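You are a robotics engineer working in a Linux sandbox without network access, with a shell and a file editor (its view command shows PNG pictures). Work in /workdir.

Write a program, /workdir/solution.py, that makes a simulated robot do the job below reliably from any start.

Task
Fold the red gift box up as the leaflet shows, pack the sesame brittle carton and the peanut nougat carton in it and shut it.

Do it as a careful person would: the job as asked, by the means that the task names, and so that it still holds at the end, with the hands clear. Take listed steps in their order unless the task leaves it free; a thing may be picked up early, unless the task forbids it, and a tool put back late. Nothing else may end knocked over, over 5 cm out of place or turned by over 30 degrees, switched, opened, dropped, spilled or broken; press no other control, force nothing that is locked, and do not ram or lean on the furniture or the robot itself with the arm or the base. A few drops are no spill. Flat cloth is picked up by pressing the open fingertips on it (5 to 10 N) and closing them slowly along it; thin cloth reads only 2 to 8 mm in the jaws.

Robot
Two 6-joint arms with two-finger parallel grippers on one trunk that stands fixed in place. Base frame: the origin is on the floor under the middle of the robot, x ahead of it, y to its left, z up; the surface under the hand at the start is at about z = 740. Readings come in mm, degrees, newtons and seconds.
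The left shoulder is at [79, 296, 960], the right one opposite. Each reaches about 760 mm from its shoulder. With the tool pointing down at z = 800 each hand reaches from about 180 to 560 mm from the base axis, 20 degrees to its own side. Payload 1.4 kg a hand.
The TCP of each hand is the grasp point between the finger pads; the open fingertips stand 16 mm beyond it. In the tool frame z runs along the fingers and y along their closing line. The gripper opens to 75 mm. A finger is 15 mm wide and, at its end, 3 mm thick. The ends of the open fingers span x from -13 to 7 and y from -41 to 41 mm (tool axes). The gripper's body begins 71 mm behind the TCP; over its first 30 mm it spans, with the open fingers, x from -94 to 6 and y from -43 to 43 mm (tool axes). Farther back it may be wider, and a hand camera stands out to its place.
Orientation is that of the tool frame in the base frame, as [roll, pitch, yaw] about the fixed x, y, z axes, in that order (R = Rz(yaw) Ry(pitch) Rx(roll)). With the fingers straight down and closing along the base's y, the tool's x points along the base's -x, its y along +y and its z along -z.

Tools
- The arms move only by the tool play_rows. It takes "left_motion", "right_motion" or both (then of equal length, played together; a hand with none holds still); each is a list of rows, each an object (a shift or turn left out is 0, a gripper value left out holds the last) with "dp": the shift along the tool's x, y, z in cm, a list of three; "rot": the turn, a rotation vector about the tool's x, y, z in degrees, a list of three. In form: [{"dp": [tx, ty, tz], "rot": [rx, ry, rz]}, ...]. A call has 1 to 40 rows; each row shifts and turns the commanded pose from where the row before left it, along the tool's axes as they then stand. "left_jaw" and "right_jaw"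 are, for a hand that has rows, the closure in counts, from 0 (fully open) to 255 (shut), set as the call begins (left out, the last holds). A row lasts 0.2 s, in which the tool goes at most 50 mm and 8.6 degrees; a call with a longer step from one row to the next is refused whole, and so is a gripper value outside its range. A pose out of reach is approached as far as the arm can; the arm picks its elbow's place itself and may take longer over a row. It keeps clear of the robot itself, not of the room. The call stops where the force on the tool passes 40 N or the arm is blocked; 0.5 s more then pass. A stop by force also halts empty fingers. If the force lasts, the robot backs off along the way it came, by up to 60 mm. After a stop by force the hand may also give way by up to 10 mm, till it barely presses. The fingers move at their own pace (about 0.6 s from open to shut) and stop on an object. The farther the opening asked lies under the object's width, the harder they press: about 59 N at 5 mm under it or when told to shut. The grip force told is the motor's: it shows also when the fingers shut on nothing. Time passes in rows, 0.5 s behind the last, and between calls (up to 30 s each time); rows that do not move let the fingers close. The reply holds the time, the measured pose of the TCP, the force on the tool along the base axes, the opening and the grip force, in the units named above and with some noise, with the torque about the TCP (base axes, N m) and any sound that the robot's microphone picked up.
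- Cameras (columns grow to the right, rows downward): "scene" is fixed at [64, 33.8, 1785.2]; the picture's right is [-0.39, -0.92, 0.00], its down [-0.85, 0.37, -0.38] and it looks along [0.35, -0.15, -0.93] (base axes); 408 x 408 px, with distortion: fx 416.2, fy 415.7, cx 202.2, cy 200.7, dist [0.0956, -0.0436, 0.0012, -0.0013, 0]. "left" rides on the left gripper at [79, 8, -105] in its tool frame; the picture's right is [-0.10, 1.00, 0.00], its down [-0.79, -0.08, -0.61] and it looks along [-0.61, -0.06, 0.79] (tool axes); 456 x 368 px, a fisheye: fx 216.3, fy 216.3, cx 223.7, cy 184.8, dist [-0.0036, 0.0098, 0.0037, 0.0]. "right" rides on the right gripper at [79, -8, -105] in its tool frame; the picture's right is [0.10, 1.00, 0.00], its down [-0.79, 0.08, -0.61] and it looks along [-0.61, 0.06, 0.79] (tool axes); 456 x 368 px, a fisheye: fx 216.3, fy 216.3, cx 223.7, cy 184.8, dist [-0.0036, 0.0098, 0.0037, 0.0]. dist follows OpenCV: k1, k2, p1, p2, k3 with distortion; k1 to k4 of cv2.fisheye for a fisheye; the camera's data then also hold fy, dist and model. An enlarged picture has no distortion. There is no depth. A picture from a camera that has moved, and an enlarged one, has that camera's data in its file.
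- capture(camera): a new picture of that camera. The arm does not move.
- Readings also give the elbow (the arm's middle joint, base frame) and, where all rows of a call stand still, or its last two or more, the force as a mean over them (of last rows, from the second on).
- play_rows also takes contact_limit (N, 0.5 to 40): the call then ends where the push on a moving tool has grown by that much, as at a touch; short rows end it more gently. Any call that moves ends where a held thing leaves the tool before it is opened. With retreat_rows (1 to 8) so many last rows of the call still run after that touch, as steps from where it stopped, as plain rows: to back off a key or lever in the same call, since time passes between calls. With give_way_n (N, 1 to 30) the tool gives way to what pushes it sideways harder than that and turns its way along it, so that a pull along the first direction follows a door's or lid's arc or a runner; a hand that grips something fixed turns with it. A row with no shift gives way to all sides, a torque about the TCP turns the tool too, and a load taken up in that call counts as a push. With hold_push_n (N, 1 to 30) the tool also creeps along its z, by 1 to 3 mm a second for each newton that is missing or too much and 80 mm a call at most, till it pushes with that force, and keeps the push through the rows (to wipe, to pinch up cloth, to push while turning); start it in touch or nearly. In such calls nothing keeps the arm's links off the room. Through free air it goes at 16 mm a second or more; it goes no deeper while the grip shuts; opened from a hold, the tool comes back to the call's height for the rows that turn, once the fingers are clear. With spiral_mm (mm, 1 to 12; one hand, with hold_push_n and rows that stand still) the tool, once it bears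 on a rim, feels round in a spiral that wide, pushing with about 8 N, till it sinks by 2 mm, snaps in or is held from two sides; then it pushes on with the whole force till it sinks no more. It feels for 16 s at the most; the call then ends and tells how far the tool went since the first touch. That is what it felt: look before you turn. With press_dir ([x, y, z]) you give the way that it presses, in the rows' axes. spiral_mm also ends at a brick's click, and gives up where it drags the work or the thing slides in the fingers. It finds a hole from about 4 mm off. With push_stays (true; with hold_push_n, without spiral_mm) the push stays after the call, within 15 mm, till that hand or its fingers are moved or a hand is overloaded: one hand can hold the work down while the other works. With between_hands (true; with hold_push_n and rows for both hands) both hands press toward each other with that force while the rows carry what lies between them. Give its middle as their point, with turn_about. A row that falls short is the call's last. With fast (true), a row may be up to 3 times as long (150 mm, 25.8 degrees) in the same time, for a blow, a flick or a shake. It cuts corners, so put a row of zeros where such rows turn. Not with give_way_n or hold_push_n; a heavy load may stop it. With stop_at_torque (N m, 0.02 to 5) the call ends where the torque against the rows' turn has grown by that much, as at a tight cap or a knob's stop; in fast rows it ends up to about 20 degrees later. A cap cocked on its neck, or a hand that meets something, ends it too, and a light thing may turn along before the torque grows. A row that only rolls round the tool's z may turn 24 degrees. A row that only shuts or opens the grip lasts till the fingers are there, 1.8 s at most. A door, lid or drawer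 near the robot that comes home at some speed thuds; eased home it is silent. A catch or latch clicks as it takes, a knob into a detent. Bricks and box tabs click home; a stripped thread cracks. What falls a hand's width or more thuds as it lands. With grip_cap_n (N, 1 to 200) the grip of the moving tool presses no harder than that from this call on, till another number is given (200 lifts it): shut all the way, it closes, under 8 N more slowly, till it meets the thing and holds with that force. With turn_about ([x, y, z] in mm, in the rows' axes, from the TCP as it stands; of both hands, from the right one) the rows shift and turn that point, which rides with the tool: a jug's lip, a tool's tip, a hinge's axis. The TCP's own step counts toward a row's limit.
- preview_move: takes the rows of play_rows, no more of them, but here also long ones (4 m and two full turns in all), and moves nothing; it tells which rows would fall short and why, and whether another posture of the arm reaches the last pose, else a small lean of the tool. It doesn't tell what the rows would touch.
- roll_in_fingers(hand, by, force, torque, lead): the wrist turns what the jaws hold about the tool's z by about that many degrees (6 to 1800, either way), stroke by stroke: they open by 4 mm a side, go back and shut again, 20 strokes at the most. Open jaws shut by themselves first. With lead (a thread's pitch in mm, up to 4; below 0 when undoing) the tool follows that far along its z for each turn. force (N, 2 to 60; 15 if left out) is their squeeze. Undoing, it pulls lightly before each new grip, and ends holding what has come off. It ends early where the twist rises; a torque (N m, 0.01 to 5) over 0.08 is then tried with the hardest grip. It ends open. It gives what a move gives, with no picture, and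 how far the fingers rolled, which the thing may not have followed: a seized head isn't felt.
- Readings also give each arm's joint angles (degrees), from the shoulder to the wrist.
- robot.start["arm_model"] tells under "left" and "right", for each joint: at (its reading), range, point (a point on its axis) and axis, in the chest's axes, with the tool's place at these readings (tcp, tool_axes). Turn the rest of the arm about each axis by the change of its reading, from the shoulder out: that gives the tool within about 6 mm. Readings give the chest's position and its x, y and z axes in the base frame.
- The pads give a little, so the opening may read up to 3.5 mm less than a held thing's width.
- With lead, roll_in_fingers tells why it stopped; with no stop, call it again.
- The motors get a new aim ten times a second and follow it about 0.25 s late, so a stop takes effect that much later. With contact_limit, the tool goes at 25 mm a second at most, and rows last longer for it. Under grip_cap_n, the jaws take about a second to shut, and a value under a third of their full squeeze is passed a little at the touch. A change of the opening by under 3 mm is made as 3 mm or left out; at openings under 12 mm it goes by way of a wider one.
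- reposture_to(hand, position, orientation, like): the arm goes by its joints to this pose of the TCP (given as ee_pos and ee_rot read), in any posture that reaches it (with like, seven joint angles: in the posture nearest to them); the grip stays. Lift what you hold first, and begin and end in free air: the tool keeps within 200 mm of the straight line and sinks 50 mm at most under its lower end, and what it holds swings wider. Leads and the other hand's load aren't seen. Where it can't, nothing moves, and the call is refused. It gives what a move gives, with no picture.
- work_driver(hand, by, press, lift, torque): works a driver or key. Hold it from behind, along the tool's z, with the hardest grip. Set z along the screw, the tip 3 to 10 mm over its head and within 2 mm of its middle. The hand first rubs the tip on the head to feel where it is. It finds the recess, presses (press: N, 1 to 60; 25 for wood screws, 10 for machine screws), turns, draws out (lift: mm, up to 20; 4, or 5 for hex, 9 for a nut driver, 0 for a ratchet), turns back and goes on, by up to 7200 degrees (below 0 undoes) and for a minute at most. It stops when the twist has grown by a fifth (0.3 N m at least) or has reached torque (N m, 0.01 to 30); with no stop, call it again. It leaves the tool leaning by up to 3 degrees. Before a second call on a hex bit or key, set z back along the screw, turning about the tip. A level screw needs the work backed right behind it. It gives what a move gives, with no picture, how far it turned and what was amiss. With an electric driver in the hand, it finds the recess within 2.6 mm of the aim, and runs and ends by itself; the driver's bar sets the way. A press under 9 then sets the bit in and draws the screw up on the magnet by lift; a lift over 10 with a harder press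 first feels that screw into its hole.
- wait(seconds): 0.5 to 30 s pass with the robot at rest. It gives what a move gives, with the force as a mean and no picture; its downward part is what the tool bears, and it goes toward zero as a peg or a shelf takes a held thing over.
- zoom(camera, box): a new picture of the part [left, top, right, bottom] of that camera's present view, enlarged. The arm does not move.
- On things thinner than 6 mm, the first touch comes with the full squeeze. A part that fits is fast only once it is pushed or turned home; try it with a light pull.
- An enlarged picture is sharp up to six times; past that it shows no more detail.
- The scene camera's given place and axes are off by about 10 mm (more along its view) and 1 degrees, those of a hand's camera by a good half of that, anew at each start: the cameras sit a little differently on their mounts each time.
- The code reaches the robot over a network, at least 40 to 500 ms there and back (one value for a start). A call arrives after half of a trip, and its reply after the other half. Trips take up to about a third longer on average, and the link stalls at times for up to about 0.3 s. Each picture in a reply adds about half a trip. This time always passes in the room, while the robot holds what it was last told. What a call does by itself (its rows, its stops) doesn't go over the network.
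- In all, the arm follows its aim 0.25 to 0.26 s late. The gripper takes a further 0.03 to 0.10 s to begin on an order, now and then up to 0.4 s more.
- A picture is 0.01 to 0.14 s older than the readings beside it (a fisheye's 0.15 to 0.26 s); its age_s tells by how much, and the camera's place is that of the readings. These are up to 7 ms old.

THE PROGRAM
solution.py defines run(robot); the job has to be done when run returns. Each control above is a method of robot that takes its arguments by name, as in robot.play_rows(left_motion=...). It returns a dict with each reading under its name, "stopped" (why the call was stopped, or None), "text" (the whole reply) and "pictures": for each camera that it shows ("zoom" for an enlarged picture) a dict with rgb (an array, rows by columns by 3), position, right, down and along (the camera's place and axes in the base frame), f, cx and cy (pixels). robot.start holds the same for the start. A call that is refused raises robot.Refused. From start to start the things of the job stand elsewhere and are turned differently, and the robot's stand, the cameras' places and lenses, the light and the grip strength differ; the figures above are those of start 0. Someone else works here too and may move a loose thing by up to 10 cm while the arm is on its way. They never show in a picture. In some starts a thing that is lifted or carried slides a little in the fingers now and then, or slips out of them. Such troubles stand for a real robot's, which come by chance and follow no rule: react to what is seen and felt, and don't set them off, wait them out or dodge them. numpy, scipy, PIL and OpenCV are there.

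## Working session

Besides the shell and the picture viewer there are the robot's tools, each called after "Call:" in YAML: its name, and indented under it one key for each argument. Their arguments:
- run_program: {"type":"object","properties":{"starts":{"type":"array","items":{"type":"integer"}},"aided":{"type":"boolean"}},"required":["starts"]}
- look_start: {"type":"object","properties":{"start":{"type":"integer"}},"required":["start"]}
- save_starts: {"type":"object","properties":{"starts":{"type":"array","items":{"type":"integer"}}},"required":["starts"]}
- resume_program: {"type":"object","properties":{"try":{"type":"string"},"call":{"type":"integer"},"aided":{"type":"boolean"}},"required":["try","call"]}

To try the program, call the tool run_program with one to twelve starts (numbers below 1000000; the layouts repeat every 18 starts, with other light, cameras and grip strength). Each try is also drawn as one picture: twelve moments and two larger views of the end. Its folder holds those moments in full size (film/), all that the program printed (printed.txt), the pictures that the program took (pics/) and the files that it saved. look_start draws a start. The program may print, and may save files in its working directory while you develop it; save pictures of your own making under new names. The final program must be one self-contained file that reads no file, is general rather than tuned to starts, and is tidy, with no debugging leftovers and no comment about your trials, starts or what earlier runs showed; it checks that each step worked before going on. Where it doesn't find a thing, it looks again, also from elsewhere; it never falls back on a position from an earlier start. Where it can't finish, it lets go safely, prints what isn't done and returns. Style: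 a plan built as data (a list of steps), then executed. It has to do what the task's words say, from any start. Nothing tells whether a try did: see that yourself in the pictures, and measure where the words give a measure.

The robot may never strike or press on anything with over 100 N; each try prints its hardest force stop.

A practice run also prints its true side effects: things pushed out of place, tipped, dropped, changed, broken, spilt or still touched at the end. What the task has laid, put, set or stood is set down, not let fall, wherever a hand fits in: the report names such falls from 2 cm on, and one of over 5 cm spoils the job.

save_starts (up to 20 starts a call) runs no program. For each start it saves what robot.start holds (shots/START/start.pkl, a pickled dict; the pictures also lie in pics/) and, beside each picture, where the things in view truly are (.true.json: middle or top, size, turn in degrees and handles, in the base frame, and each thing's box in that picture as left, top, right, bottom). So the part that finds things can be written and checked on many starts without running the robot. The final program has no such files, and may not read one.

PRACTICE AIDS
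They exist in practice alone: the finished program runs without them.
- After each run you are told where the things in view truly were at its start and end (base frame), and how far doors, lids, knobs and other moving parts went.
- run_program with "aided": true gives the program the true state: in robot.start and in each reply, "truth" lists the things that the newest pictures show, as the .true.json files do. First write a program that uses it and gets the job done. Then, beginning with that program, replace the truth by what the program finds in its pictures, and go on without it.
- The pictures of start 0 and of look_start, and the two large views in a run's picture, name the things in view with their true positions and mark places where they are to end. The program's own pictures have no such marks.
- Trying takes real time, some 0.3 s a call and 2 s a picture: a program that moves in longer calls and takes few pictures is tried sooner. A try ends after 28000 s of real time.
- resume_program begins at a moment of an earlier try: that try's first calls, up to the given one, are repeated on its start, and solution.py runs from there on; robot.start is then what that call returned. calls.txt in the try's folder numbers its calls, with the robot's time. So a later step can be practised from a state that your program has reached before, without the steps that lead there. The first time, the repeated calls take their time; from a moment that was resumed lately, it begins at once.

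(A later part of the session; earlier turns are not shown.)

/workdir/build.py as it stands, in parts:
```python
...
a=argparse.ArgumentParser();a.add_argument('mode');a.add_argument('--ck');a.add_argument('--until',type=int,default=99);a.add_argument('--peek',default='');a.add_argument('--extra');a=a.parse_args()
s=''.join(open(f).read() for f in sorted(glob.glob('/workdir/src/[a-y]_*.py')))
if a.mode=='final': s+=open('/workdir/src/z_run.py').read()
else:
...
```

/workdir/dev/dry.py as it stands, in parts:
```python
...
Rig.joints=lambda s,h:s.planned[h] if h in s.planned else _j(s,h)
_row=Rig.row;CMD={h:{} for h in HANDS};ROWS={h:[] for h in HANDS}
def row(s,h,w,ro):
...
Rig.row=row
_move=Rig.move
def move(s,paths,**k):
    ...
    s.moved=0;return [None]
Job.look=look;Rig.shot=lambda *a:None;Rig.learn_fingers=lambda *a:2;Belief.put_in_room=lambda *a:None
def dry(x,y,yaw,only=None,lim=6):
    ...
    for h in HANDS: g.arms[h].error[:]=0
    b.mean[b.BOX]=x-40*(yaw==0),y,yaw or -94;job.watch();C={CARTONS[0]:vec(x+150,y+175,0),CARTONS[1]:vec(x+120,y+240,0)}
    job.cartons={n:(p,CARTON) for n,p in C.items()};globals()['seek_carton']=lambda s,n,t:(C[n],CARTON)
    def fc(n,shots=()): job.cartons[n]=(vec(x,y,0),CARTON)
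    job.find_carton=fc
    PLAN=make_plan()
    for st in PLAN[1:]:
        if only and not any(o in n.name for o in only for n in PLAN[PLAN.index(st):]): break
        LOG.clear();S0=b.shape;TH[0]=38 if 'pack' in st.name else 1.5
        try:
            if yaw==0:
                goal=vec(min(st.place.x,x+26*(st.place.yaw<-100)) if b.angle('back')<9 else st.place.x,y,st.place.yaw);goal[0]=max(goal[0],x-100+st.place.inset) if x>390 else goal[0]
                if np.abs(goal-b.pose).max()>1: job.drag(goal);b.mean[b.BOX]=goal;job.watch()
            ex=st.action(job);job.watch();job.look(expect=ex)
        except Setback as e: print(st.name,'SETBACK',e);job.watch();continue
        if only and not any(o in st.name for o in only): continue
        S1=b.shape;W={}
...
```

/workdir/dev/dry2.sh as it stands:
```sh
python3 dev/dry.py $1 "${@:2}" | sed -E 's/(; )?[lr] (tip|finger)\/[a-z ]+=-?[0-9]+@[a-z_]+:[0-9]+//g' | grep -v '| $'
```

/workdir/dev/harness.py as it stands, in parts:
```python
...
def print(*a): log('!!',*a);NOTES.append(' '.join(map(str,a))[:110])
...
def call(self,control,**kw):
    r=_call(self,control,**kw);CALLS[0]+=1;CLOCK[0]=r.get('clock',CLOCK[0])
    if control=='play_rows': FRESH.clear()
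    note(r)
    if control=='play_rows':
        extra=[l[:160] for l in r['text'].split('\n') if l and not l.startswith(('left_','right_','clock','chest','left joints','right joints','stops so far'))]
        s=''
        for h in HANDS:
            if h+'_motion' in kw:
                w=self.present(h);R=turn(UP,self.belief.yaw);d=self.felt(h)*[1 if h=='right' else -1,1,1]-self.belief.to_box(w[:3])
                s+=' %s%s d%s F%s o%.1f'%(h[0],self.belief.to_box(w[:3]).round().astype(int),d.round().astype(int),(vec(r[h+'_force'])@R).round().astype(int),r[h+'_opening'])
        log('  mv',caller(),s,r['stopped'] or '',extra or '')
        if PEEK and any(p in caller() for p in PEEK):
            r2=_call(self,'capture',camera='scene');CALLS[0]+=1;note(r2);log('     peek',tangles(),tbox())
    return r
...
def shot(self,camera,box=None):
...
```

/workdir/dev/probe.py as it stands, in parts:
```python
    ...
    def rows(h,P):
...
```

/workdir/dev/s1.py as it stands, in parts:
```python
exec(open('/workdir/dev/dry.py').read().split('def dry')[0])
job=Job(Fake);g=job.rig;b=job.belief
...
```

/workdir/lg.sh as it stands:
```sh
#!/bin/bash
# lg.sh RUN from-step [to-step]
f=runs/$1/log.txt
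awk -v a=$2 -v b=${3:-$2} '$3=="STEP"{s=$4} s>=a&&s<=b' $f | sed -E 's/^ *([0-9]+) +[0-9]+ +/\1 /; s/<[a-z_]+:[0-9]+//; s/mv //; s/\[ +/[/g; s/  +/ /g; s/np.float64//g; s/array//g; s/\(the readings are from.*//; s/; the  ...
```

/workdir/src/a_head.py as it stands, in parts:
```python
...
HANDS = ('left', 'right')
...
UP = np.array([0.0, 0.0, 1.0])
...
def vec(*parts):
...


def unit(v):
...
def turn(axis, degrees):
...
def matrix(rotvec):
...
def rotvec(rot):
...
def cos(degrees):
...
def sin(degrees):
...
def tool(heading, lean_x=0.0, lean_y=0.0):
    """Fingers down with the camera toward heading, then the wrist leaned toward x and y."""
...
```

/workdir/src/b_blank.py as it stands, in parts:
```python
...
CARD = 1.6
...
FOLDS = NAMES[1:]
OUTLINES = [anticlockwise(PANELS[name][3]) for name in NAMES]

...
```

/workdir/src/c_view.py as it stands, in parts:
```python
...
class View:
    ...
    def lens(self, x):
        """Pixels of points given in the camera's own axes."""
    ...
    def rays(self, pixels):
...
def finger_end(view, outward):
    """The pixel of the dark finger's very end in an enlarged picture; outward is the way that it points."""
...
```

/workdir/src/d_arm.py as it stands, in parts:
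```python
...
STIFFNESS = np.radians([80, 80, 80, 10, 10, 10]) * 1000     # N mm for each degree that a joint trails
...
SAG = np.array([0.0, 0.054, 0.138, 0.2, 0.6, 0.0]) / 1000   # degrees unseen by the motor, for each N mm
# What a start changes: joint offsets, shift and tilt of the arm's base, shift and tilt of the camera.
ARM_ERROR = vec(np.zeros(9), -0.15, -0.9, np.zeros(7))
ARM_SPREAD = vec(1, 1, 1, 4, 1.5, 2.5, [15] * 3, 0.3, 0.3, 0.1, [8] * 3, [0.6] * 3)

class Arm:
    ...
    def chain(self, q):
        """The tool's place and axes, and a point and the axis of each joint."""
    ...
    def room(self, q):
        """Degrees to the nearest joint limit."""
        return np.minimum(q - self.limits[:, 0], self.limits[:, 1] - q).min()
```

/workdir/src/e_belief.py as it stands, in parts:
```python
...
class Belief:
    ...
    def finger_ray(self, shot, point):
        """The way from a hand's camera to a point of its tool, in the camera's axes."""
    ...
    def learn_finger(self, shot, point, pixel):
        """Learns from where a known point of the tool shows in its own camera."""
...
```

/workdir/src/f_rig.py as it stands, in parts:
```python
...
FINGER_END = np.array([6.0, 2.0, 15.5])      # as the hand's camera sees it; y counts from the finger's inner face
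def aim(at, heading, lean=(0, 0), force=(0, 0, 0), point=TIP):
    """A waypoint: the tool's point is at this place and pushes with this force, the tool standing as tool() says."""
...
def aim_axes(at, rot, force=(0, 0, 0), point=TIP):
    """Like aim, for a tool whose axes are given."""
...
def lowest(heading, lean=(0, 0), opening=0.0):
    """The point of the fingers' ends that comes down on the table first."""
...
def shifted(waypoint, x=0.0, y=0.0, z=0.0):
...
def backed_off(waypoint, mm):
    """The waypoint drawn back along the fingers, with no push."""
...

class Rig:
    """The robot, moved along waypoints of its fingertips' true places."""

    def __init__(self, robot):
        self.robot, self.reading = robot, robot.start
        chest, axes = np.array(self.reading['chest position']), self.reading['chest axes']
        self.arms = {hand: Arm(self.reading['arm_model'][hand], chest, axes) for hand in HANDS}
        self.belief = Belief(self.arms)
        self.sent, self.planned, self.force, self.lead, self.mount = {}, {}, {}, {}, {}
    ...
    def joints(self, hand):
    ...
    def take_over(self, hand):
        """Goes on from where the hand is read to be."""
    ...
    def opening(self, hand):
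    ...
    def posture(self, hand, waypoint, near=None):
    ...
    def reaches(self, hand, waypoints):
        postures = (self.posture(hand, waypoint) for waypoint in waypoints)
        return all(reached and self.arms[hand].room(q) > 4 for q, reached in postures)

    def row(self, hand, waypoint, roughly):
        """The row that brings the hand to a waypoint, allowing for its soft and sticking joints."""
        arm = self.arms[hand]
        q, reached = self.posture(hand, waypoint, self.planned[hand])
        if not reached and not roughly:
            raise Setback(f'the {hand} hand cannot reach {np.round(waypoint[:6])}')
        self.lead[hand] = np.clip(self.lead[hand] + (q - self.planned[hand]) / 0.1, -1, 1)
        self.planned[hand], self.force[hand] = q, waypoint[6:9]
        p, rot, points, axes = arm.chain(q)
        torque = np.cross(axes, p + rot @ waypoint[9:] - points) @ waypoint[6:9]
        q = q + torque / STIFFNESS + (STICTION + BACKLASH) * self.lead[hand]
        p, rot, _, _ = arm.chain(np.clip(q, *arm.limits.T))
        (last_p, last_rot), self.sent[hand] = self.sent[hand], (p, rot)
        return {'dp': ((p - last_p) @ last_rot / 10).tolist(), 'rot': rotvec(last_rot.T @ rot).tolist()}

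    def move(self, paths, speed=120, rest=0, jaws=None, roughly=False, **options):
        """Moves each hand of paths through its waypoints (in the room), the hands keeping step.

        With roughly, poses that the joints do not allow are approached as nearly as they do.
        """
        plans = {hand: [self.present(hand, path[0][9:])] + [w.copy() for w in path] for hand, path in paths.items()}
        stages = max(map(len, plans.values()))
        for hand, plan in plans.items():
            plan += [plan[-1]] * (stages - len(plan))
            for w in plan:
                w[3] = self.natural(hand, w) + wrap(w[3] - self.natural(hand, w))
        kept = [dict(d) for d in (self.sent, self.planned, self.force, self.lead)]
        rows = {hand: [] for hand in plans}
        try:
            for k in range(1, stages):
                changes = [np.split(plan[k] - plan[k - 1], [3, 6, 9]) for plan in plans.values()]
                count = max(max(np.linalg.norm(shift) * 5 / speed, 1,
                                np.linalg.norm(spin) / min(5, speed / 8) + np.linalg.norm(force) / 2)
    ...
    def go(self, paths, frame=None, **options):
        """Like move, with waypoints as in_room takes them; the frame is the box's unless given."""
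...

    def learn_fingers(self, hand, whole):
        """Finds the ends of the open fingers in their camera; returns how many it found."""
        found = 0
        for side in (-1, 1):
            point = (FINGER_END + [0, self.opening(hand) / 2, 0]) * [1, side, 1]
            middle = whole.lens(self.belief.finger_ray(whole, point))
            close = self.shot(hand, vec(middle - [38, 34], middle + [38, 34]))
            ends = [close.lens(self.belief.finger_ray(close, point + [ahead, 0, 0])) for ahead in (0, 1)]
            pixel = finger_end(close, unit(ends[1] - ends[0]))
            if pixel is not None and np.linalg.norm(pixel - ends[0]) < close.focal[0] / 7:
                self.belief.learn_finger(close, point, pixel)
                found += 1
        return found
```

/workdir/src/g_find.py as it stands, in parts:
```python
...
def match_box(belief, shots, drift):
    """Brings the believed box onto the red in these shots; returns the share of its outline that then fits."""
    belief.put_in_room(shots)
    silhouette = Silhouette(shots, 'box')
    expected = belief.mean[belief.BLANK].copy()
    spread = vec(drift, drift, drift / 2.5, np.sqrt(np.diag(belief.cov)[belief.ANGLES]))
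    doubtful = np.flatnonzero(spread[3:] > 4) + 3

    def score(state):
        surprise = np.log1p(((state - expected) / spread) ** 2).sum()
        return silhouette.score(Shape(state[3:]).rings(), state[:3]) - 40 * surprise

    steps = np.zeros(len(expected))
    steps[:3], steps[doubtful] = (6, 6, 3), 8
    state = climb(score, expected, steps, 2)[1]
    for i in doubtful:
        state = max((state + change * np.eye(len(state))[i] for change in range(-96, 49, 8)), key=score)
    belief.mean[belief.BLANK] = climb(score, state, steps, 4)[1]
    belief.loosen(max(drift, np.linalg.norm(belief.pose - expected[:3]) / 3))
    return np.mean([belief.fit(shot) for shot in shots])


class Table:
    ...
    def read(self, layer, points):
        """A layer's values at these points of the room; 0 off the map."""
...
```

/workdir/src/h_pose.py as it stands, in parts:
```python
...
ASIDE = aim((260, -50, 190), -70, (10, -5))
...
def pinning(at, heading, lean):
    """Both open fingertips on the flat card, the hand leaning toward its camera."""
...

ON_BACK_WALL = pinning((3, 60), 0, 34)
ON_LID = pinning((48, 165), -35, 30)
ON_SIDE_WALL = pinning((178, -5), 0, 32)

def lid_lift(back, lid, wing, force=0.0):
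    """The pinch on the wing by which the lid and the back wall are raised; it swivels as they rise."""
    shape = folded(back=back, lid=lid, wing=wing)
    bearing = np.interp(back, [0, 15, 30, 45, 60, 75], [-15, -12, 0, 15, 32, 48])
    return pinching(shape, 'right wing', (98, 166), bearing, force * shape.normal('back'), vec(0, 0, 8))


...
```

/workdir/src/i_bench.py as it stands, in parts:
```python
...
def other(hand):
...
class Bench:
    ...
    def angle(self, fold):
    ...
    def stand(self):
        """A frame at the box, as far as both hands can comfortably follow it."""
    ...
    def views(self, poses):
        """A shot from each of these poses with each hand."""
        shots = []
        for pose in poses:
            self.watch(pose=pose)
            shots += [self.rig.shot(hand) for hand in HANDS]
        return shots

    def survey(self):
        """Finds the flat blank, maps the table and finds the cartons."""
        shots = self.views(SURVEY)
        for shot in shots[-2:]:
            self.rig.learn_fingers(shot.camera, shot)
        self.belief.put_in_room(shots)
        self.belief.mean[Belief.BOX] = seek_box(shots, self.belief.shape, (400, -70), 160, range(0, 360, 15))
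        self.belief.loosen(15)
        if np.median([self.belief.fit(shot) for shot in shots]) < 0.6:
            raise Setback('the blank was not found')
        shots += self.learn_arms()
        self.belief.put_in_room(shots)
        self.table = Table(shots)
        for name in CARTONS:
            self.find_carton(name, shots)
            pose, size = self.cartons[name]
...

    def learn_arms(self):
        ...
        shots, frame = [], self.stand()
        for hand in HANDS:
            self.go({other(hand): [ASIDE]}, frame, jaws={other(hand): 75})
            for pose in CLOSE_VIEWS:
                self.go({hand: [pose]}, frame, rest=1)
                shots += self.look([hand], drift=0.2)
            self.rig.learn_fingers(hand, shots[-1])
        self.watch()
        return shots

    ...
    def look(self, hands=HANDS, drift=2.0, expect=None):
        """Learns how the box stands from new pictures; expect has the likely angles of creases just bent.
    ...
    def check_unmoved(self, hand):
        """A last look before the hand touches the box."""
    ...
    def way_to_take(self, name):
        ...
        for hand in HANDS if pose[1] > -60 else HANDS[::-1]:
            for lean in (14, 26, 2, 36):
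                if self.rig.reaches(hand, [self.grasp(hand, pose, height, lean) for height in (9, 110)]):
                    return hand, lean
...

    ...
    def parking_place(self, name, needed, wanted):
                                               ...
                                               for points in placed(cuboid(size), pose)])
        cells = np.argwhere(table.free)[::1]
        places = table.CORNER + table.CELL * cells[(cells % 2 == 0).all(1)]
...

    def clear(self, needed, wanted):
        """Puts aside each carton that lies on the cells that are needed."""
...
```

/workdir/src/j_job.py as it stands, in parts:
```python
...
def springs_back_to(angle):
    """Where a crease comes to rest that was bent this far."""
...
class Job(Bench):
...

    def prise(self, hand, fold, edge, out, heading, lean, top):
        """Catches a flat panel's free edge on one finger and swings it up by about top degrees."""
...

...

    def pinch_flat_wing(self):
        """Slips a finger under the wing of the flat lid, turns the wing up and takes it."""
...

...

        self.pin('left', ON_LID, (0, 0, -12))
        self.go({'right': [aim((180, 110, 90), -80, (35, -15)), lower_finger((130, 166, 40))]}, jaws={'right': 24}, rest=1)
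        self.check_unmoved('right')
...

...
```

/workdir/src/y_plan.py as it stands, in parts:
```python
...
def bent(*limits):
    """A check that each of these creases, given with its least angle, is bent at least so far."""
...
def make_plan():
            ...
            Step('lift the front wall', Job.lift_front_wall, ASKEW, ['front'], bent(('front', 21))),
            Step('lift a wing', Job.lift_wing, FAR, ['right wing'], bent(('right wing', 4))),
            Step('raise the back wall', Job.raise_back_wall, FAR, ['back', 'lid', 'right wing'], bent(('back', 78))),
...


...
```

```bash
cd /workdir; cat sub.py; cp -r src src_v2; python3 - <<'E'
import re
def sub(f,a,b,n=1):
    p='/workdir/src/'+f;s=open(p).read();assert s.count(a)>=1,(f,a);open(p,'w').write(s.replace(a,b) if n==0 else s.replace(a,b,n))
def between(f,a,b,new):
    p='/workdir/src/'+f;s=open(p).read();i=s.index(a);j=s.index(b,i) if b else len(s);open(p,'w').write(s[:i]+new+s[j:])
# body check
sub('d_arm.py','''ARM_SPREAD =''','''ARM_SPREAD =''')
sub('d_arm.py','''# What a start changes''','''HAND_CORNERS = np.array([(85, 0, -121), (-80, 30, -70), (-80, -30, -70), (-44, 0, -170)])
BODY_FRONT, BODY_HEIGHTS = 178, (765, 885)                  # the robot's trunk, with room to spare
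# What a start changes''')
sub('d_arm.py','''        return np.minimum(q - self.limits[:, 0], self.limits[:, 1] - q).min()
''','''        return np.minimum(q - self.limits[:, 0], self.limits[:, 1] - q).min()

    def clears_body(self, q):
        p, rot, _, _ = self.chain(q)
        x, _, z = (p + HAND_CORNERS @ rot.T).T
        return not ((x < BODY_FRONT) & (z > BODY_HEIGHTS[0]) & (z < BODY_HEIGHTS[1])).any()
''')
sub('f_rig.py','''        postures = (self.posture(hand, waypoint) for waypoint in waypoints)
        return all(reached and self.arms[hand].room(q) > 4 for q, reached in postures)''','''        arm, postures = self.arms[hand], (self.posture(hand, waypoint) for waypoint in waypoints)
        return all(reached and arm.room(q) > 4 and arm.clears_body(q) for q, reached in postures)''')
sub('i_bench.py','for lean in (14, 26, 2, 36):','for lean in (14, 26, 2, 36, -10, -22):')
sub('i_bench.py','for height in (9, 110)]','for height in (9, 50, 110)]',0)
sub('i_bench.py','np.argwhere(table.free)[::1]','np.argwhere(table.free)')
# fingers
sub('f_rig.py','''        for hand in HANDS:
            self.take_over(hand)
            view,''','''        self.unsure_fingers = {(hand, side): [] for hand in HANDS for side in (-1, 1)}      # where each has shown
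        for hand in HANDS:
            self.take_over(hand)
            view,''')
between('f_rig.py','    def learn_fingers',None,'''    def learn_fingers(self, whole):
        """Finds the ends of the open fingers in a shot's camera, and learns from each once two pictures agree on it."""
        for (hand, side), seen in list(self.unsure_fingers.items()):
            if hand != whole.camera:
                continue
            point = (FINGER_END + [0, 37.5, 0]) * [1, side, 1]
            middle = whole.lens(self.belief.finger_ray(whole, point))
            close = self.shot(hand, vec(middle - [38, 34], middle + [38, 34]))
            ends = [close.lens(self.belief.finger_ray(close, point + [ahead, 0, 0])) for ahead in (0, 1)]
            pixel = finger_end(close, unit(ends[1] - ends[0]))
            if pixel is None or np.linalg.norm(pixel - ends[0]) > close.focal[0] / 7:
                continue
            ray = close.rays(pixel) @ close.rot
            if any(np.linalg.norm(ray - earlier) < 0.004 for earlier in seen):
                self.belief.learn_finger(close, point, pixel)
                del self.unsure_fingers[hand, side]
            seen.append(ray)


''')
sub('i_bench.py','''            shots += [self.rig.shot(hand) for hand in HANDS]
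        return shots''','''            for hand in HANDS:
                shots.append(self.rig.shot(hand))
                self.rig.learn_fingers(shots[-1])
        return shots''')
sub('i_bench.py','''        for shot in shots[-2:]:
            self.rig.learn_fingers(shot.camera, shot)
''','')
sub('i_bench.py','''                shots += self.look([hand], drift=0.2)
            self.rig.learn_fingers(hand, shots[-1])
''','''                shots += self.look([hand], drift=0.2)
                self.rig.learn_fingers(shots[-1])
''')
# limits
sub('b_blank.py','''OUTLINES = [''','''FOLD_RANGES = np.array([(-70, 100) if fold == 'lid' else (-12, 135) for fold in FOLDS])
OUTLINES = [''')
sub('g_find.py','''        surprise = np.log1p(((state - expected) / spread) ** 2).sum()
''','''        surprise = np.log1p(((state - expected) / spread) ** 2).sum()
        surprise += 5 * np.abs(state[3:] - np.clip(state[3:], *FOLD_RANGES.T)).sum()
''')
sub('g_find.py','''        state = max((state + change * np.eye(len(state))[i] for change in range(-96, 49, 8)), key=score)''','''        trials = [vec(state[:i], angle, state[i + 1:]) for angle in range(*FOLD_RANGES[i - 3], 8)]
        state = max([state] + trials, key=score)''')
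# prise
sub('h_pose.py','''def lid_lift(''','''def spanning(crease, out, heading, lean, opening, tilt=0.0, force=0.0, share=1.0):
    """One fingertip on the card at a crease and the other toward out, the hand tipped over the crease by tilt.

    The first finger takes this share of the force.
    """
    lean = lean * vec(cos(heading), sin(heading))
    point = lowest(heading, lean)
    point[1] = (opening / 2 + 2) * (1 - 2 * share) * np.sign(tool(heading)[:, 1] @ out)
    rot = turn(np.cross(out, UP), tilt - 2) @ tool(heading, *lean)
    return aim_axes(crease + share * CARD * UP + ((opening + 4) * (1 - share) - 3) * out, rot, -force * UP, point)


def lid_lift(''')
between('j_job.py','    def prise','    def pinch_flat_wing','''    def prise(self, hand, fold, crease, edge, heading, lean, top):
        """Squeezes a flat panel between its crease and its free edge, and tips it up to the angle top."""
        rig, crease, edge = self.rig, vec(crease, 0), vec(edge, 0)
        pose, width = partial(spanning, crease, unit(edge - crease), heading, lean), np.linalg.norm(edge - crease)
        wide = width + 9
        self.go({other(hand): [ASIDE]}, self.stand())
        self.go({hand: [shifted(pose(wide), z=50)]}, jaws={hand: wide}, rest=1, grip_cap_n=200)
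        self.check_unmoved(hand)
        start = max(0, self.angle(fold))
        span, tilt = width * cos(start) + 1, 0
        self.go({hand: [shifted(pose(wide), z=8)]}, speed=60)
        self.go({hand: [pose(wide, share=0.5), pose(wide, 0, 22, 0.6)]}, speed=22)
        self.go({hand: [pose(span, 0, 22, 0.7)]}, jaws={hand: 0}, grip_cap_n=11, rest=7)
        tilts = np.linspace(0, top - start, int((top - start) / 15) + 2)[1:]
        for number, ahead in enumerate(tilts):
            if rig.opening(hand) < span - 9:
                break
            span, tilt = rig.opening(hand), ahead
            self.go({hand: [pose(span, tilt, 22)]}, jaws={hand: 1 - number % 2}, grip_cap_n=11, speed=40)
        self.go({hand: [pose(75, tilt, 10)]}, jaws={hand: 75}, grip_cap_n=200, rest=2)
        self.go({hand: [pose(75, tilt), backed_off(pose(75, tilt), 15), shifted(backed_off(pose(75, tilt), 30), z=60)]})
        return {fold: springs_back_to(start + tilt)}

    def lift_front_wall(self):
        return self.prise('right', 'front', (24, -53.5), (24, -111.8), 0, 10, 52)

    def lift_wing(self):
        return self.prise('right', 'right wing', (70, 174), (119.7, 174), -90, 30, 34)

''')
sub('h_pose.py','''ON_BACK_WALL = pinning((3, 60), 0, 34)
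''','')
sub('y_plan.py',"bent(('right wing', 4))","bent(('right wing', 7))")
E
sed -i "s/' %s%s d%s F%s o%.1f'%(h\[0\]/' %s%s d%s F%s o%.1f%s'%(h[0]/; s/r\[h+'_opening'\])$/r[h+'_opening'],' g%.0f'%r[h+'_grip_force'] if r[h+'_grip_force']>1.5 else '')/" dev/harness.py
sed -i 's/Rig.learn_fingers=lambda \*a:2/Rig.learn_fingers=lambda *a:None/' dev/dry.py
python3 build.py dev; python3 - <<'E'
s=open('/workdir/dev/dry.py').read()
s=s.replace("LOG.clear();S0=b.shape;TH[0]=38 if 'pack' in st.name else 1.5","LOG.clear();S0=b.shape;TH[0]=38 if 'pack' in st.name else 59 if 'lift the f' in st.name else 51 if 'lift a w' in st.name else 1.5")
open('/workdir/dev/dry.py','w').write(s)
E
bash dev/dry2.sh 320,0,0/390,0,0/420,0,0 lift
```

```text
def sub(f,a,b,n=1):
    f='/workdir/'+f;s=open(f).read();assert s.count(a)>=1,(f,a);assert n!=1 or s.count(a)==1,('many',f,a);open(f,'w').write(s.replace(a,b))
=== box 320.0 0.0 0.0
lift the front wall 80 | r BODY=-1@prise:1491(cam)
=== box 390.0 0.0 0.0
   LONG ROW right [543. -89. 849. 192. -31.  25.] 1.2740074328722673 13.246081542038874
   LONG ROW right [532. -92. 851. 195. -30.  22.] 1.8285612065840433 23.46665144894414
   LONG ROW right [511. -99. 856. 202. -28.  15.] 1.0843625515266693 10.787737060159266
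lift a wing 135 | ; r J4=0@watch:1153
=== box 420.0 0.0 0.0
   LONG ROW right [543. -89. 849. 192. -31.  25.] 1.2740074328722353 13.24608154203892
   LONG ROW right [532. -92. 851. 195. -30.  22.] 1.8285612065839176 23.4666514489455
   LONG ROW right [511. -99. 856. 202. -28.  15.] 1.0843625515266868 10.787737060159163
lift a wing 135 | ; r J4=0@watch:1153
```

```bash
cd /workdir; cat > sub.py <<'E'
def sub(f,a,b,n=1):
    p='/workdir/'+(f if '/' in f else 'src/'+f);s=open(p).read();assert s.count(a)>=1,(f,a);assert n!=1 or s.count(a)==1,('many',f,a);open(p,'w').write(s.replace(a,b))
def between(f,a,b,new):
    p='/workdir/'+(f if '/' in f else 'src/'+f);s=open(p).read();i=s.index(a);j=s.index(b,i) if b else len(s);open(p,'w').write(s[:i]+new+s[j:])
E
python3 - <<'E'
from sub import *
sub('f_rig.py','''    def row(self, hand, waypoint, roughly):
        """The row that brings the hand to a waypoint, allowing for its soft and sticking joints."""''','''    def step(self, hand, waypoint, roughly):
        """The shift and turn that bring the hand to a waypoint, allowing for its soft and sticking joints."""''')
sub('f_rig.py','''        return {'dp': ((p - last_p) @ last_rot / 10).tolist(), 'rot': rotvec(last_rot.T @ rot).tolist()}''','''        return (p - last_p) @ last_rot, rotvec(last_rot.T @ rot)''')
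sub('f_rig.py','''                    for hand, plan in plans.items():
                        rows[hand].append(self.row(hand, plan[k - 1] + t * (plan[k] - plan[k - 1]), roughly))
''','''                    steps = [self.step(hand, plan[k - 1] + t * (plan[k] - plan[k - 1]), roughly) for hand, plan in plans.items()]
                    parts = 1 + int(max(max(np.linalg.norm(shift) / 48, np.linalg.norm(spin) / 8.4) for shift, spin in steps))
                    for hand, (shift, spin) in zip(plans, steps):
                        rows[hand] += as_rows(shift, spin, parts)
''')
sub('f_rig.py','''class Rig:''','''def as_rows(shift, spin, parts):
    """A shift and a turn of the tool as so many rows."""
    return [{'dp': (shift @ matrix(spin * k / parts) / (10 * parts)).tolist(), 'rot': (spin / parts).tolist()} for k in range(parts)]


class Rig:''')
sub('j_job.py','''        self.go({hand: [pose(75, tilt), backed_off(pose(75, tilt), 15), shifted(backed_off(pose(75, tilt), 30), z=60)]})
''','''        self.go({hand: [pose(75, tilt), backed_off(pose(75, tilt), 25), shifted(pose(75), z=90)]})
''')
sub('j_job.py','''        return self.prise('right', 'right wing', (70, 174), (119.7, 174), -90, 30, 34)''','''        self.go({'right': [BESIDE_LID]})
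        expected = self.prise('right', 'right wing', (70, 174), (119.7, 174), -90, 30, 34)
        self.go({'right': [BESIDE_LID]})
        return expected''')
sub('j_job.py',"[aim((180, 110, 90), -80, (35, -15)), lower_finger","[BESIDE_LID, lower_finger")
sub('h_pose.py','''ASIDE = ''','''BESIDE_LID = aim((170, 100, 100), -80, (25, -20))
ASIDE = ''')
between('dev/dry.py','_row=Rig.row','_move=Rig.move','''_row=Rig.step;CMD={h:{} for h in HANDS};ROWS={h:[] for h in HANDS}
def row(s,h,w,ro):
    r=_row(s,h,w,ro);ROWS[h].append(s.planned[h].copy());a=s.arms[h];q=s.planned[h];p,R,P,Z=a.chain(q);CMD[h][tuple(q)]=np.clip(q+np.cross(Z,p+R@w[9:]-P)@w[6:9]/STIFFNESS,*a.limits.T)
    if np.linalg.norm(r[0])>50 or np.linalg.norm(r[1])>8.6: print('   LONG ROW',h,np.round(w[:6]),np.linalg.norm(r[0]),np.linalg.norm(r[1]))
    return r
Rig.step=row
''')
E
bash dev/dry2.sh 320,0,0/390,0,0 lift back; python3 build.py dev
```

```text
=== box 320.0 0.0 0.0
lift the front wall 89 | r BODY=-1@prise:1499(cam)
=== box 390.0 0.0 0.0
```

Call:
run_program:
  starts: [1,14,0]
  aided: true

```text
start 1: the program ran to its end; ended at 321 s after 172 calls; force stops 2, the hardest at 40 N; side effects: none; picture: runs/064_start1/film.png
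truly, at the start (base frame, mm): red gift box middle [292.0, -57.0, 741.0], turned -81.0 degrees; sesame brittle carton middle [280.0, 253.0, 749.0], turned -171.0 degrees; red gift box inside top [296.0, -56.0, 742.0], turned -81.0 degrees; peanut nougat carton middle [453.0, 182.0, 749.0], turned -118.0 degrees; green round plug middle [392.0, 368.0, 746.0], turned -90.0 degrees; red gift box front wall middle [211.0, -70.0, 741.0], turned to 0.0 degrees (shut 90.0, open 0.0); red gift box left inner wall middle [265.0, 110.0, 741.0], turned to 0.0 degrees (shut 90.0, open 0.0); red gift box left back ear middle [356.0, 54.0, 741.0], turned to 0.0 degrees (shut 90.0, open 0.0); red gift box left lid wing middle [440.0, 60.0, 741.0], turned to 0.0 degrees (shut 90.0, open 0.0); red gift box right outer wall middle [309.0, -163.0, 741.0], turned to -0.0 degrees (shut 90.0, open 0.0); red gift box right front ear middle [228.0, -168.0, 741.0], turned to -0.0 degrees (shut 90.0, open 0.0); red gift box back wall middle [373.0, -44.0, 741.0], turned to -0.0 degrees (shut 90.0, open 0.0); green flat plug middle [391.0, 412.0, 745.0], turned -90.0 degrees; red gift box left wall top middle [270.0, 80.0, 741.0], turned to 0.0 degrees (shut 90.0, open 0.0); red gift box left outer wall middle [275.0, 49.0, 741.0], turned to -0.0 degrees (shut 90.0, open 0.0); red gift box left front ear middle [196.0, 28.0, 741.0], turned to -0.0 degrees (shut 90.0, open 0.0)
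truly, at the end (base frame, mm): red gift box middle [346.0, -13.0, 741.0], turned -127.0 degrees; sesame brittle carton middle [280.0, 253.0, 749.0], turned -171.0 degrees; red gift box inside top [350.0, -15.0, 742.0], turned -127.0 degrees; peanut nougat carton middle [411.0, 273.0, 749.0], turned 30.0 degrees; red gift box left front ear middle [342.0, 115.0, 741.0], turned to 0.1 degrees (shut 90.0, open 0.0); red gift box right inner wall middle [244.0, -148.0, 741.0], turned to -0.0 degrees (shut 90.0, open 0.0); red gift box right wall top middle [263.0, -124.0, 741.0], turned to 0.1 degrees (shut 90.0, open 0.0); red gift box right outer wall middle [282.0, -99.0, 741.0], turned to 0.1 degrees (shut 90.0, open 0.0); red gift box right back ear middle [351.0, -141.0, 741.0], turned to 0.1 degrees (shut 90.0, open 0.0); red gift box left wall top middle [430.0, 98.0, 741.0], turned to 0.4 degrees (shut 90.0, open 0.0); red gift box left outer wall middle [411.0, 73.0, 741.0], turned to 0.1 degrees (shut 90.0, open 0.0); red gift box left inner wall middle [449.0, 123.0, 741.0], turned to -0.1 degrees (shut 90.0, open 0.0); red gift box right front ear middle [222.0, -43.0, 741.0], turned to 0.0 degrees (shut 90.0, open 0.0); red gift box front wall middle [281.0, 37.0, 741.0], turned to 0.8 degrees (shut 90.0, open 0.0); red gift box right lid wing middle [423.0, -185.0, 741.0], turned to 0.1 degrees (shut 90.0, open 0.0); red gift box back wall middle [412.0, -63.0, 741.0], turned to -0.1 degrees (shut 90.0, open 0.0)
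truly, parts that move: red gift box front wall turns from 90 (shut) to 0 (open) degrees: 0 at the start, 0 to 0.8 on the way, 0.8 at the end; red gift box left inner wall turns from 90 (shut) to 0 (open) degrees: 0 at the start, -0.1 to 0 on the way, -0.1 at the end; red gift box left back ear turns from 90 (shut) to 0 (open) degrees: 0 at the start, 0 to 0.1 on the way, 0.1 at the end; red gift box left lid wing turns from 90 (shut) to 0 (open) degrees: 0 at the start, 0 to 0 on the way, 0 at the end; red gift box right outer wall turns from 90 (shut) to 0 (open) degrees: -0 at the start, -0 to 0.2 on the way, 0.1 at the end; red gift box right front ear turns from 90 (shut) to 0 (open) degrees: -0 at the start, -0 to -0 on the way, 0 at the end; red gift box back wall turns from 90 (shut) to 0 (open) degrees: -0 at the start, -0.1 to -0 on the way, -0.1 at the end; red gift box left wall top turns from 90 (shut) to 0 (open) degrees: 0 at the start, 0 to 0.6 on the way, 0.4 at the end
FAILED step 2 t=320 real=336 lift the front wall: a move fell short (stopped in row 4 (right hand): the force on the tool passed its limit  | again 2 | lift the front wall: a move fell short (stopped in row 4 (right hand): the force on the tool passed its limit  | again 2 | lift the front wall: a move fell short (out of reach) | again 2 | lift the front wall: a move fell short (out of reach)

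start 14: the program ran to its end; ended at 826 s after 427 calls; force stops 0; side effects: none; picture: runs/064_start14/film.png
truly, at the start (base frame, mm): red gift box middle [423.0, 9.0, 741.0], turned -83.0 degrees; sesame brittle carton middle [407.0, 272.0, 749.0], turned 161.0 degrees; red gift box inside top [427.0, 9.0, 742.0], turned -83.0 degrees; peanut nougat carton middle [515.0, 231.0, 749.0], turned -90.0 degrees; price ticket middle [436.0, -440.0, 768.0], turned -90.0 degrees; ticket rest middle [435.0, -440.0, 749.0], turned -90.0 degrees; catch cup middle [385.0, -549.0, 757.0], turned -82.0 degrees; wheel housing middle [515.0, -540.0, 783.0], turned -96.0 degrees; red gift box left inner wall middle [403.0, 177.0, 741.0], turned to 0.0 degrees (shut 90.0, open 0.0); red gift box left wall top middle [406.0, 147.0, 741.0], turned to 0.0 degrees (shut 90.0, open 0.0); red gift box left front ear middle [331.0, 98.0, 741.0], turned to -0.0 degrees (shut 90.0, open 0.0); red gift box left outer wall middle [410.0, 116.0, 741.0], turned to -0.0 degrees (shut 90.0, open 0.0); green lead middle [422.0, 440.0, 742.0]; dispenser stand middle [483.0, -680.0, 790.0], turned -90.0 degrees; red gift box left back ear middle [491.0, 117.0, 741.0], turned to 0.0 degrees (shut 90.0, open 0.0); red gift box front wall middle [342.0, -1.0, 741.0], turned to 0.0 degrees (shut 90.0, open 0.0)
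truly, at the end (base frame, mm): red gift box middle [314.0, 29.0, 787.0], turned -100.0 degrees; sesame brittle carton middle [402.0, 319.0, 749.0], turned 180.0 degrees; peanut nougat carton middle [551.0, 266.0, 749.0], turned -30.0 degrees; red gift box left front ear middle [336.0, 105.0, 833.0], turned to 83.7 degrees (shut 90.0, open 0.0); red gift box left wall top middle [374.0, 135.0, 811.0], turned to 28.4 degrees (shut 90.0, open 0.0); red gift box left inner wall middle [384.0, 109.0, 820.0], turned to 70.0 degrees (shut 90.0, open 0.0); red gift box right inner wall middle [342.0, -123.0, 818.0], turned to 0.6 degrees (shut 90.0, open 0.0); red gift box left outer wall middle [350.0, 121.0, 798.0], turned to 51.8 degrees (shut 90.0, open 0.0); red gift box right wall top middle [326.0, -99.0, 807.0], turned to 5.3 degrees (shut 90.0, open 0.0); red gift box front wall middle [308.0, 30.0, 851.0], turned to 79.4 degrees (shut 90.0, open 0.0); red gift box right front ear middle [309.0, -50.0, 833.0], turned to 83.1 degrees (shut 90.0, open 0.0); red gift box left back ear middle [374.0, 100.0, 771.0], turned to 80.3 degrees (shut 90.0, open 0.0); red gift box right outer wall middle [313.0, -73.0, 796.0], turned to 40.6 degrees (shut 90.0, open 0.0); red gift box right back ear middle [347.0, -58.0, 771.0], turned to 80.1 degrees (shut 90.0, open 0.0); red gift box right lid wing middle [434.0, -83.0, 759.0], turned to 22.3 degrees (shut 90.0, open 0.0); red gift box left lid wing middle [464.0, 96.0, 751.0], turned to 0.0 degrees (shut 90.0, open 0.0)
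truly, parts that move: red gift box left inner wall turns from 90 (shut) to 0 (open) degrees: 0 at the start, -0.3 to 128.4 on the way, 70 at the end; red gift box left wall top turns from 90 (shut) to 0 (open) degrees: 0 at the start, -0.4 to 60.7 on the way, 28.4 at the end; red gift box left front ear turns from 90 (shut) to 0 (open) degrees: -0 at the start, -7.9 to 162.1 on the way, 83.7 at the end; red gift box left outer wall turns from 90 (shut) to 0 (open) degrees: -0 at the start, -0.1 to 90.5 on the way, 51.8 at the end; red gift box left back ear turns from 90 (shut) to 0 (open) degrees: 0 at the start, -11.9 to 156.4 on the way, 80.3 at the end; red gift box front wall turns from 90 (shut) to 0 (open) degrees: 0 at the start, 0 to 144.9 on the way, 79.4 at the end; red gift box right front ear turns from 90 (shut) to 0 (open) degrees: -0 at the start, -7.9 to 163.1 on the way, 83.1 at the end; red gift box right inner wall turns from 90 (shut) to 0 (open) degrees: 0 at the start, 0 to 13.4 on the way, 0.6 at the end
FAILED step 13 t=826 real=1119 lift a wing: a move fell short (stopped in row 8 (right hand): the arm was blocked (hand on something outside) | again 3 | roll the left inner wall in: a move fell short (out of reach) | roll the left inner wall in: the box was not found | roll the left inner wall in: the box was not found | roll the left inner wall in: the box was not found | roll the left inner wall in: the box was not found

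start 0: the program ran to its end; ended at 687 s after 303 calls; force stops 0; side effects: none; picture: runs/064_start0/film.png
truly, at the start (base frame, mm): red gift box middle [400.0, -45.0, 741.0], turned -127.0 degrees; sesame brittle carton middle [547.0, 163.0, 749.0], turned -32.0 degrees; red gift box inside top [404.0, -48.0, 742.0], turned -127.0 degrees; peanut nougat carton middle [327.0, 317.0, 749.0], turned -29.0 degrees; price ticket middle [386.0, -440.0, 768.0], turned -90.0 degrees; catch cup middle [335.0, -548.0, 757.0], turned -82.0 degrees; wheel housing middle [465.0, -540.0, 783.0], turned -96.0 degrees; ticket rest middle [385.0, -440.0, 749.0], turned -90.0 degrees; red gift box left front ear middle [395.0, 83.0, 741.0], turned to -0.0 degrees (shut 90.0, open 0.0); dispenser stand middle [433.0, -680.0, 790.0], turned -90.0 degrees; green lead middle [372.0, 440.0, 742.0]; red gift box front wall middle [335.0, 4.0, 741.0], turned to 0.0 degrees (shut 90.0, open 0.0); red gift box left inner wall middle [502.0, 91.0, 741.0], turned to 0.0 degrees (shut 90.0, open 0.0); red gift box left wall top middle [483.0, 66.0, 741.0], turned to 0.0 degrees (shut 90.0, open 0.0); red gift box left outer wall middle [465.0, 41.0, 741.0], turned to -0.0 degrees (shut 90.0, open 0.0); green round plug middle [492.0, 418.0, 746.0], turned -90.0 degrees
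truly, at the end (base frame, mm): red gift box middle [350.0, 4.0, 741.0], turned -89.0 degrees; sesame brittle carton middle [585.0, 230.0, 749.0], turned -30.0 degrees; red gift box inside top [354.0, 4.0, 742.0], turned -89.0 degrees; peanut nougat carton middle [327.0, 317.0, 749.0], turned -29.0 degrees; red gift box right front ear middle [312.0, -74.0, 774.0], turned to 84.3 degrees (shut 90.0, open 0.0); red gift box right lid wing middle [433.0, -84.0, 849.0], turned to 23.1 degrees (shut 90.0, open 0.0); red gift box left front ear middle [310.0, 82.0, 774.0], turned to 84.0 degrees (shut 90.0, open 0.0); red gift box left lid wing middle [438.0, 97.0, 845.0], turned to 0.1 degrees (shut 90.0, open 0.0); red gift box right inner wall middle [352.0, -165.0, 741.0], turned to 0.2 degrees (shut 90.0, open 0.0); red gift box right wall top middle [351.0, -134.0, 741.0], turned to 0.1 degrees (shut 90.0, open 0.0); red gift box left inner wall middle [347.0, 174.0, 742.0], turned to 0.1 degrees (shut 90.0, open 0.0); red gift box left wall top middle [348.0, 143.0, 741.0], turned to -0.1 degrees (shut 90.0, open 0.0); red gift box right back ear middle [386.0, -75.0, 772.0], turned to 81.3 degrees (shut 90.0, open 0.0); red gift box left back ear middle [384.0, 85.0, 772.0], turned to 80.2 degrees (shut 90.0, open 0.0); red gift box right outer wall middle [351.0, -103.0, 741.0], turned to -0.2 degrees (shut 90.0, open 0.0); red gift box left outer wall middle [348.0, 112.0, 741.0], turned to 0.4 degrees (shut 90.0, open 0.0)
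truly, parts that move: red gift box left front ear turns from 90 (shut) to 0 (open) degrees: -0 at the start, -6.5 to 160.8 on the way, 84 at the end; red gift box front wall turns from 90 (shut) to 0 (open) degrees: 0 at the start, 0 to 144.1 on the way, 74.3 at the end; red gift box left inner wall turns from 90 (shut) to 0 (open) degrees: 0 at the start, 0 to 0.7 on the way, 0.1 at the end; red gift box left wall top turns from 90 (shut) to 0 (open) degrees: 0 at the start, -0.5 to 0.8 on the way, -0.1 at the end; red gift box left outer wall turns from 90 (shut) to 0 (open) degrees: -0 at the start, -0.1 to 4.2 on the way, 0.4 at the end; red gift box right inner wall turns from 90 (shut) to 0 (open) degrees: 0 at the start, 0 to 0.9 on the way, 0.2 at the end; red gift box right wall top turns from 90 (shut) to 0 (open) degrees: 0 at the start, -0.3 to 0.6 on the way, 0.1 at the end; red gift box right outer wall turns from 90 (shut) to 0 (open) degrees: -0 at the start, -2.2 to 0.2 on the way, -0.2 at the end
FAILED step 10 t=686 real=877 lift a wing: a move fell short (stopped in row 15 (right hand): the arm was blocked; the commanded pose is now | again 10 | again 10 | again 10
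```

```bash
cd /workdir; W=260 ./lg.sh 064_start1 2 | grep -v "withdraw\|watch" | head -40; echo; W=170 ./lg.sh 064_start14 2 3 | grep "prise\|!!\|look" ; echo;  W=170 ./lg.sh 064_start0 2 3 | grep "prise\|!!\|look"
```

```text
114 STEP 2 lift the front wall
115 prise:1493 l[-216 -153 190] d[0 -1 -4] F[2 -2 -1] o74.8 
116 prise:1494 r[19 -86 51] d[-1 0 -1] F[2 0 0] o67.5 
117 look check_unmoved:1186 r 0.97 [334.2 -11.3 233.7] (347 -13 -127) 
118 prise:1498 r[19 -86 9] d[2 -1 -1] F[0 0 1] o67.5 
119 prise:1499 r[19 -86 2] d[3 -2 -3] F[1 0 23] o67.5 
120 prise:1500 r[19 -82 2] d[1 -5 0] F[-1 0 2] o60.6 stopped in row 4 (right hand): the force on the tool passed its limit at 40 N 
120 !! lift the front wall: a move fell short (stopped in row 4 (right hand): the force on the tool passed its limit at 40 N 
128 look find_box:1195 lr 0.99 [330.9 -12.8 233.5] (347 -13 -127) 
128 !! again lift the front wall
129 prise:1493 l[-216 -153 190] d[1 -1 -2] F[2 -2 -1] o74.8 
130 prise:1494 r[19 -86 51] d[1 2 -2] F[3 1 1] o67.6 
131 look check_unmoved:1186 r 0.99 [333.4 -11.6 233.5] (347 -13 -127) 
132 prise:1498 r[19 -86 9] d[2 1 0] F[0 1 1] o67.6 
133 prise:1499 r[19 -86 2] d[4 -1 -3] F[0 2 23] o67.3 
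134 prise:1500 r[19 -82 2] d[2 -4 1] F[0 -1 1] o57.9 stopped in row 4 (right hand): the force on the tool passed its limit at 40 N 
134 !! lift the front wall: a move fell short (stopped in row 4 (right hand): the force on the tool passed its limit at 40 N 
142 look find_box:1195 lr 0.99 [329.3 -11.9 233.2] (345 -12 -127) 
142 !! again lift the front wall
143 prise:1493 l[-215 -154 190] d[0 -1 -3] F[2 -1 -1] o74.8 
144 prise:1494 r[19 -86 51] d[2 1 -1] F[2 0 0] o66.9 
145 look check_unmoved:1186 r 0.98 [331.3 -9.9 233.3] (345 -12 -127) 
146 prise:1498 r[19 -86 9] d[3 0 0] F[-1 0 2] o66.9 
147 prise:1499 r[19 -86 2] d[4 -1 -2] F[0 2 20] o66.8 ["right hand out of reach, approached as far as the arm can: row 12 (row 12: the arm would meet the robot's body; short by 5.0 mm and 1.0 degrees)"]
149 !! lift the front wall: a move fell short (out of reach)
157 look find_box:1195 lr 0.99 [330.4 -12.1 233.3] (346 -12 -127) 
157 !! again lift the front wall
158 prise:1493 l[-215 -154 190] d[1 0 -3] F[2 -2 -2] o74.8 
159 prise:1494 r[19 -86 51] d[1 -1 -2] F[3 0 0] o67.8 
160 look check_unmoved:1186 r 0.98 [332. -11. 233.3] (346 -12 -127) 
161 prise:1498 r[19 -86 9] d[2 -1 -1] F[1 0 2] o67.8 
162 prise:1499 r[19 -86 2] d[3 -3 -2] F[1 2 20] o67.6 ["right hand out of reach, approached as far as the arm can: row 12 (row 12: the arm would meet the robot's body; short by 5.0 mm and 1.0 degrees)"]
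164 !! lift the front wall: a move fell short (out of reach)
172 look find_box:1195 lr 0.99 [330.8 -12.8 233.3] (346 -13 -127) 
172 END False 2

103 prise:1493 l[-217 -152 190] d[1 0 -1] F[2 -2 -1] o75.1 
104 prise:1494 r[19 -86 51] d[2 -1 -2] F[2 0 0] o67.0 
105 look check_unmoved:1186 r 0.99 [390.5 7.3 233.8] (384 6 -126) 
106 prise:1498 r[19 -86 9] d[1 -2 -1] F[-1 0 1] o67.0 
107 prise:1499 r[19 -86 2] d[3 -2 -4] F[1 -1 22] o67.0 
108 prise:1500 r[19 -82 2] d[3 -2 -3] F[0 -4 24] o57.2 g14 
109 prise:1506 r[19 -80 8] d[2 -3 -2] F[3 -2 23] o56.7 g10 
110 prise:1506 r[19 -78 15] d[2 -2 -3] F[4 -2 22] o56.3 g9 
111 prise:1506 r[19 -74 20] d[2 -2 -4] F[2 -2 23] o54.2 g12 
112 prise:1506 r[19 -69 24] d[2 -2 -3] F[4 -3 23] o54.2 g12 
113 prise:1507 r[19 -75 32] d[1 -2 -1] F[-1 1 8] o74.3 
114 prise:1508 r[19 -90 91] d[1 -1 -1] F[2 1 -1] o75.1 
117 look lr 0.98 [388.2 7.3 234. ] (384 6 -126) front=21/23
119 look arrange:1386 lr 0.99 [388.3 7.3 234. ] (384 6 -126) front=21/23
122 look drag:1413 lr 0.98 [389.3 6.8 233.9] (384 6 -126) front=23/23
129 look arrange:1391 lr 1.00 [391.9 11.1 273. ] (387 10 -87) front=22/23
150 prise:1493 l[-260 -50 190] d[2 -1 -1] F[0 -4 -2] o75.1 
151 prise:1494 r[98 178 53] d[0 -3 -2] F[3 -4 1] o58.7 
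152 look check_unmoved:1186 r 0.99 [393.5 10. 272.9] (387 10 -87) front=22
153 prise:1498 r[98 178 11] d[-1 -3 0] F[0 -2 1] o58.7 
154 prise:1499 r[98 178 3] d[1 -9 -7] F[-2 -2 24] o58.5 
155 prise:1500 r[94 178 3] d[2 0 1] F[2 -2 0] o45.7 stopped in row 8 (right hand): the arm was blocked (hand on something outside)
155 !! lift a wing: a move fell short (stopped in row 8 (right hand): the arm was blocked (hand on something outside)
163 look find_box:1195 lr 0.99 [386.3 20.2 276.7] (381 19 -83) front=21/23
165 look arrange:1386 lr 0.99 [386.3 20.3 276.7] (381 19 -83) front=21/23
168 look drag:1413 lr 0.99 [387.2 20.4 276.8] (381 19 -83) front=23/23
175 look arrange:1391 lr 0.99 [393.7 -3.1 269.6] (389 -4 -91) front=22/23
175 !! again lift a wing
177 prise:1493 l[-260 -50 190] d[-1 -1 -3] F[0 -1 -2] o74.7 
178 prise:1494 r[98 178 53] d[-1 -2 -2] F[3 -2 0] o58.7 
179 look check_unmoved:1186 r 1.00 [395.1 -3.7 269.5] (389 -4 -91) front=22
180 prise:1498 r[98 178 11] d[0 -2 -1] F[-1 1 2] o58.7 
181 prise:1499 r[98 178 3] d[2 -8 -6] F[0 -5 24] o58.5 
182 prise:1500 r[94 178 3] d[4 -7 -5] F[2 -3 24] o50.0 g12 
183 prise:1506 r[93 178 8] d[3 -7 -6] F[2 -3 23] o49.9 g11 
184 prise:1506 r[91 178 13] d[3 -7 -5] F[2 -4 22] o49.5 g9 
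185 prise:1506 r[88 178 18] d[3 -5 -6] F[2 -4 23] o45.0 g16 
186 prise:1507 r[99 178 25] d[4 -3 -2] F[1 -1 10] o74.3 
187 prise:1508 r[107 178 93] d[0 -1 -4] F[0 -2 0] o75.1 
191 look lr 0.99 [394.6 -5.1 269.4] (390 -6 -91) front=21/23 rw=9

91 prise:1493 l[-213 -157 190] d[1 0 -3] F[3 -4 -2] o75.0 
92 prise:1494 r[19 -86 51] d[2 -1 0] F[2 0 0] o66.8 
93 look check_unmoved:1186 r 0.99 [397.7 -9.7 232.5] (381 -13 -127) 
94 prise:1498 r[19 -86 9] d[1 -1 1] F[-2 -1 1] o66.8 
95 prise:1499 r[19 -86 2] d[1 -3 1] F[3 1 26] o66.8 
96 prise:1500 r[19 -82 2] d[0 -5 1] F[2 -2 25] o56.6 g11 
97 prise:1506 r[19 -80 8] d[-1 -5 1] F[5 -2 24] o56.4 g10 
98 prise:1506 r[19 -78 15] d[-2 -4 0] F[2 -3 21] o56.0 g7 
99 prise:1506 r[19 -74 20] d[-3 -5 -1] F[3 -2 22] o53.6 g12 
100 prise:1506 r[19 -68 24] d[-3 -4 -1] F[4 -3 23] o53.6 g11 
101 prise:1507 r[19 -75 32] d[-3 -3 -1] F[-2 1 8] o74.0 
102 prise:1508 r[19 -90 91] d[0 0 1] F[1 -1 -1] o74.6 
105 look lr 0.99 [393.2 -9.5 232.4] (379 -11 -128) front=22/22
107 look arrange:1386 lr 0.99 [393.2 -9.5 232.4] (379 -11 -128) front=22/22
110 look drag:1413 lr 0.98 [393.9 -10. 232.4] (379 -11 -128) front=23/22
117 look arrange:1391 lr 1.00 [394.3 -7.4 270.7] (380 -9 -89) front=23/22
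119 prise:1493 l[-260 -50 190] d[0 0 -2] F[0 -4 -1] o74.8 
120 prise:1494 r[98 178 53] d[0 -1 1] F[2 -3 0] o59.0 
121 look check_unmoved:1186 r 1.00 [396.4 -7.8 270.8] (380 -9 -89) front=23
122 prise:1498 r[98 178 11] d[0 -1 0] F[0 1 0] o59.0 
123 prise:1499 r[98 178 3] d[4 -8 -3] F[0 -4 25] o58.8 
124 prise:1500 r[94 178 3] d[5 -7 -3] F[3 -4 25] o49.6 g13 
125 prise:1506 r[93 178 8] d[4 -6 -3] F[3 -4 24] o49.2 g11 
126 prise:1506 r[91 178 13] d[2 -4 -2] F[4 -4 23] o48.8 g8 
127 prise:1506 r[88 178 18] d[26 -38 -36] F[2 -2 18] o45.6 g9 
128 prise:1507 r[99 178 25] d[6 -8 -30] F[-1 3 3] o74.4 
129 prise:1508 r[107 178 93] d[-2 7 19] F[2 -7 -1] o74.8 stopped in row 15 (right hand): the arm was blocked
129 !! lift a wing: a move fell short (stopped in row 15 (right hand): the arm was blocked
137 look find_box:1195 lr 1.00 [387.1 -10. 266.7] (373 -10 -93) front=23/22 rw=10
```

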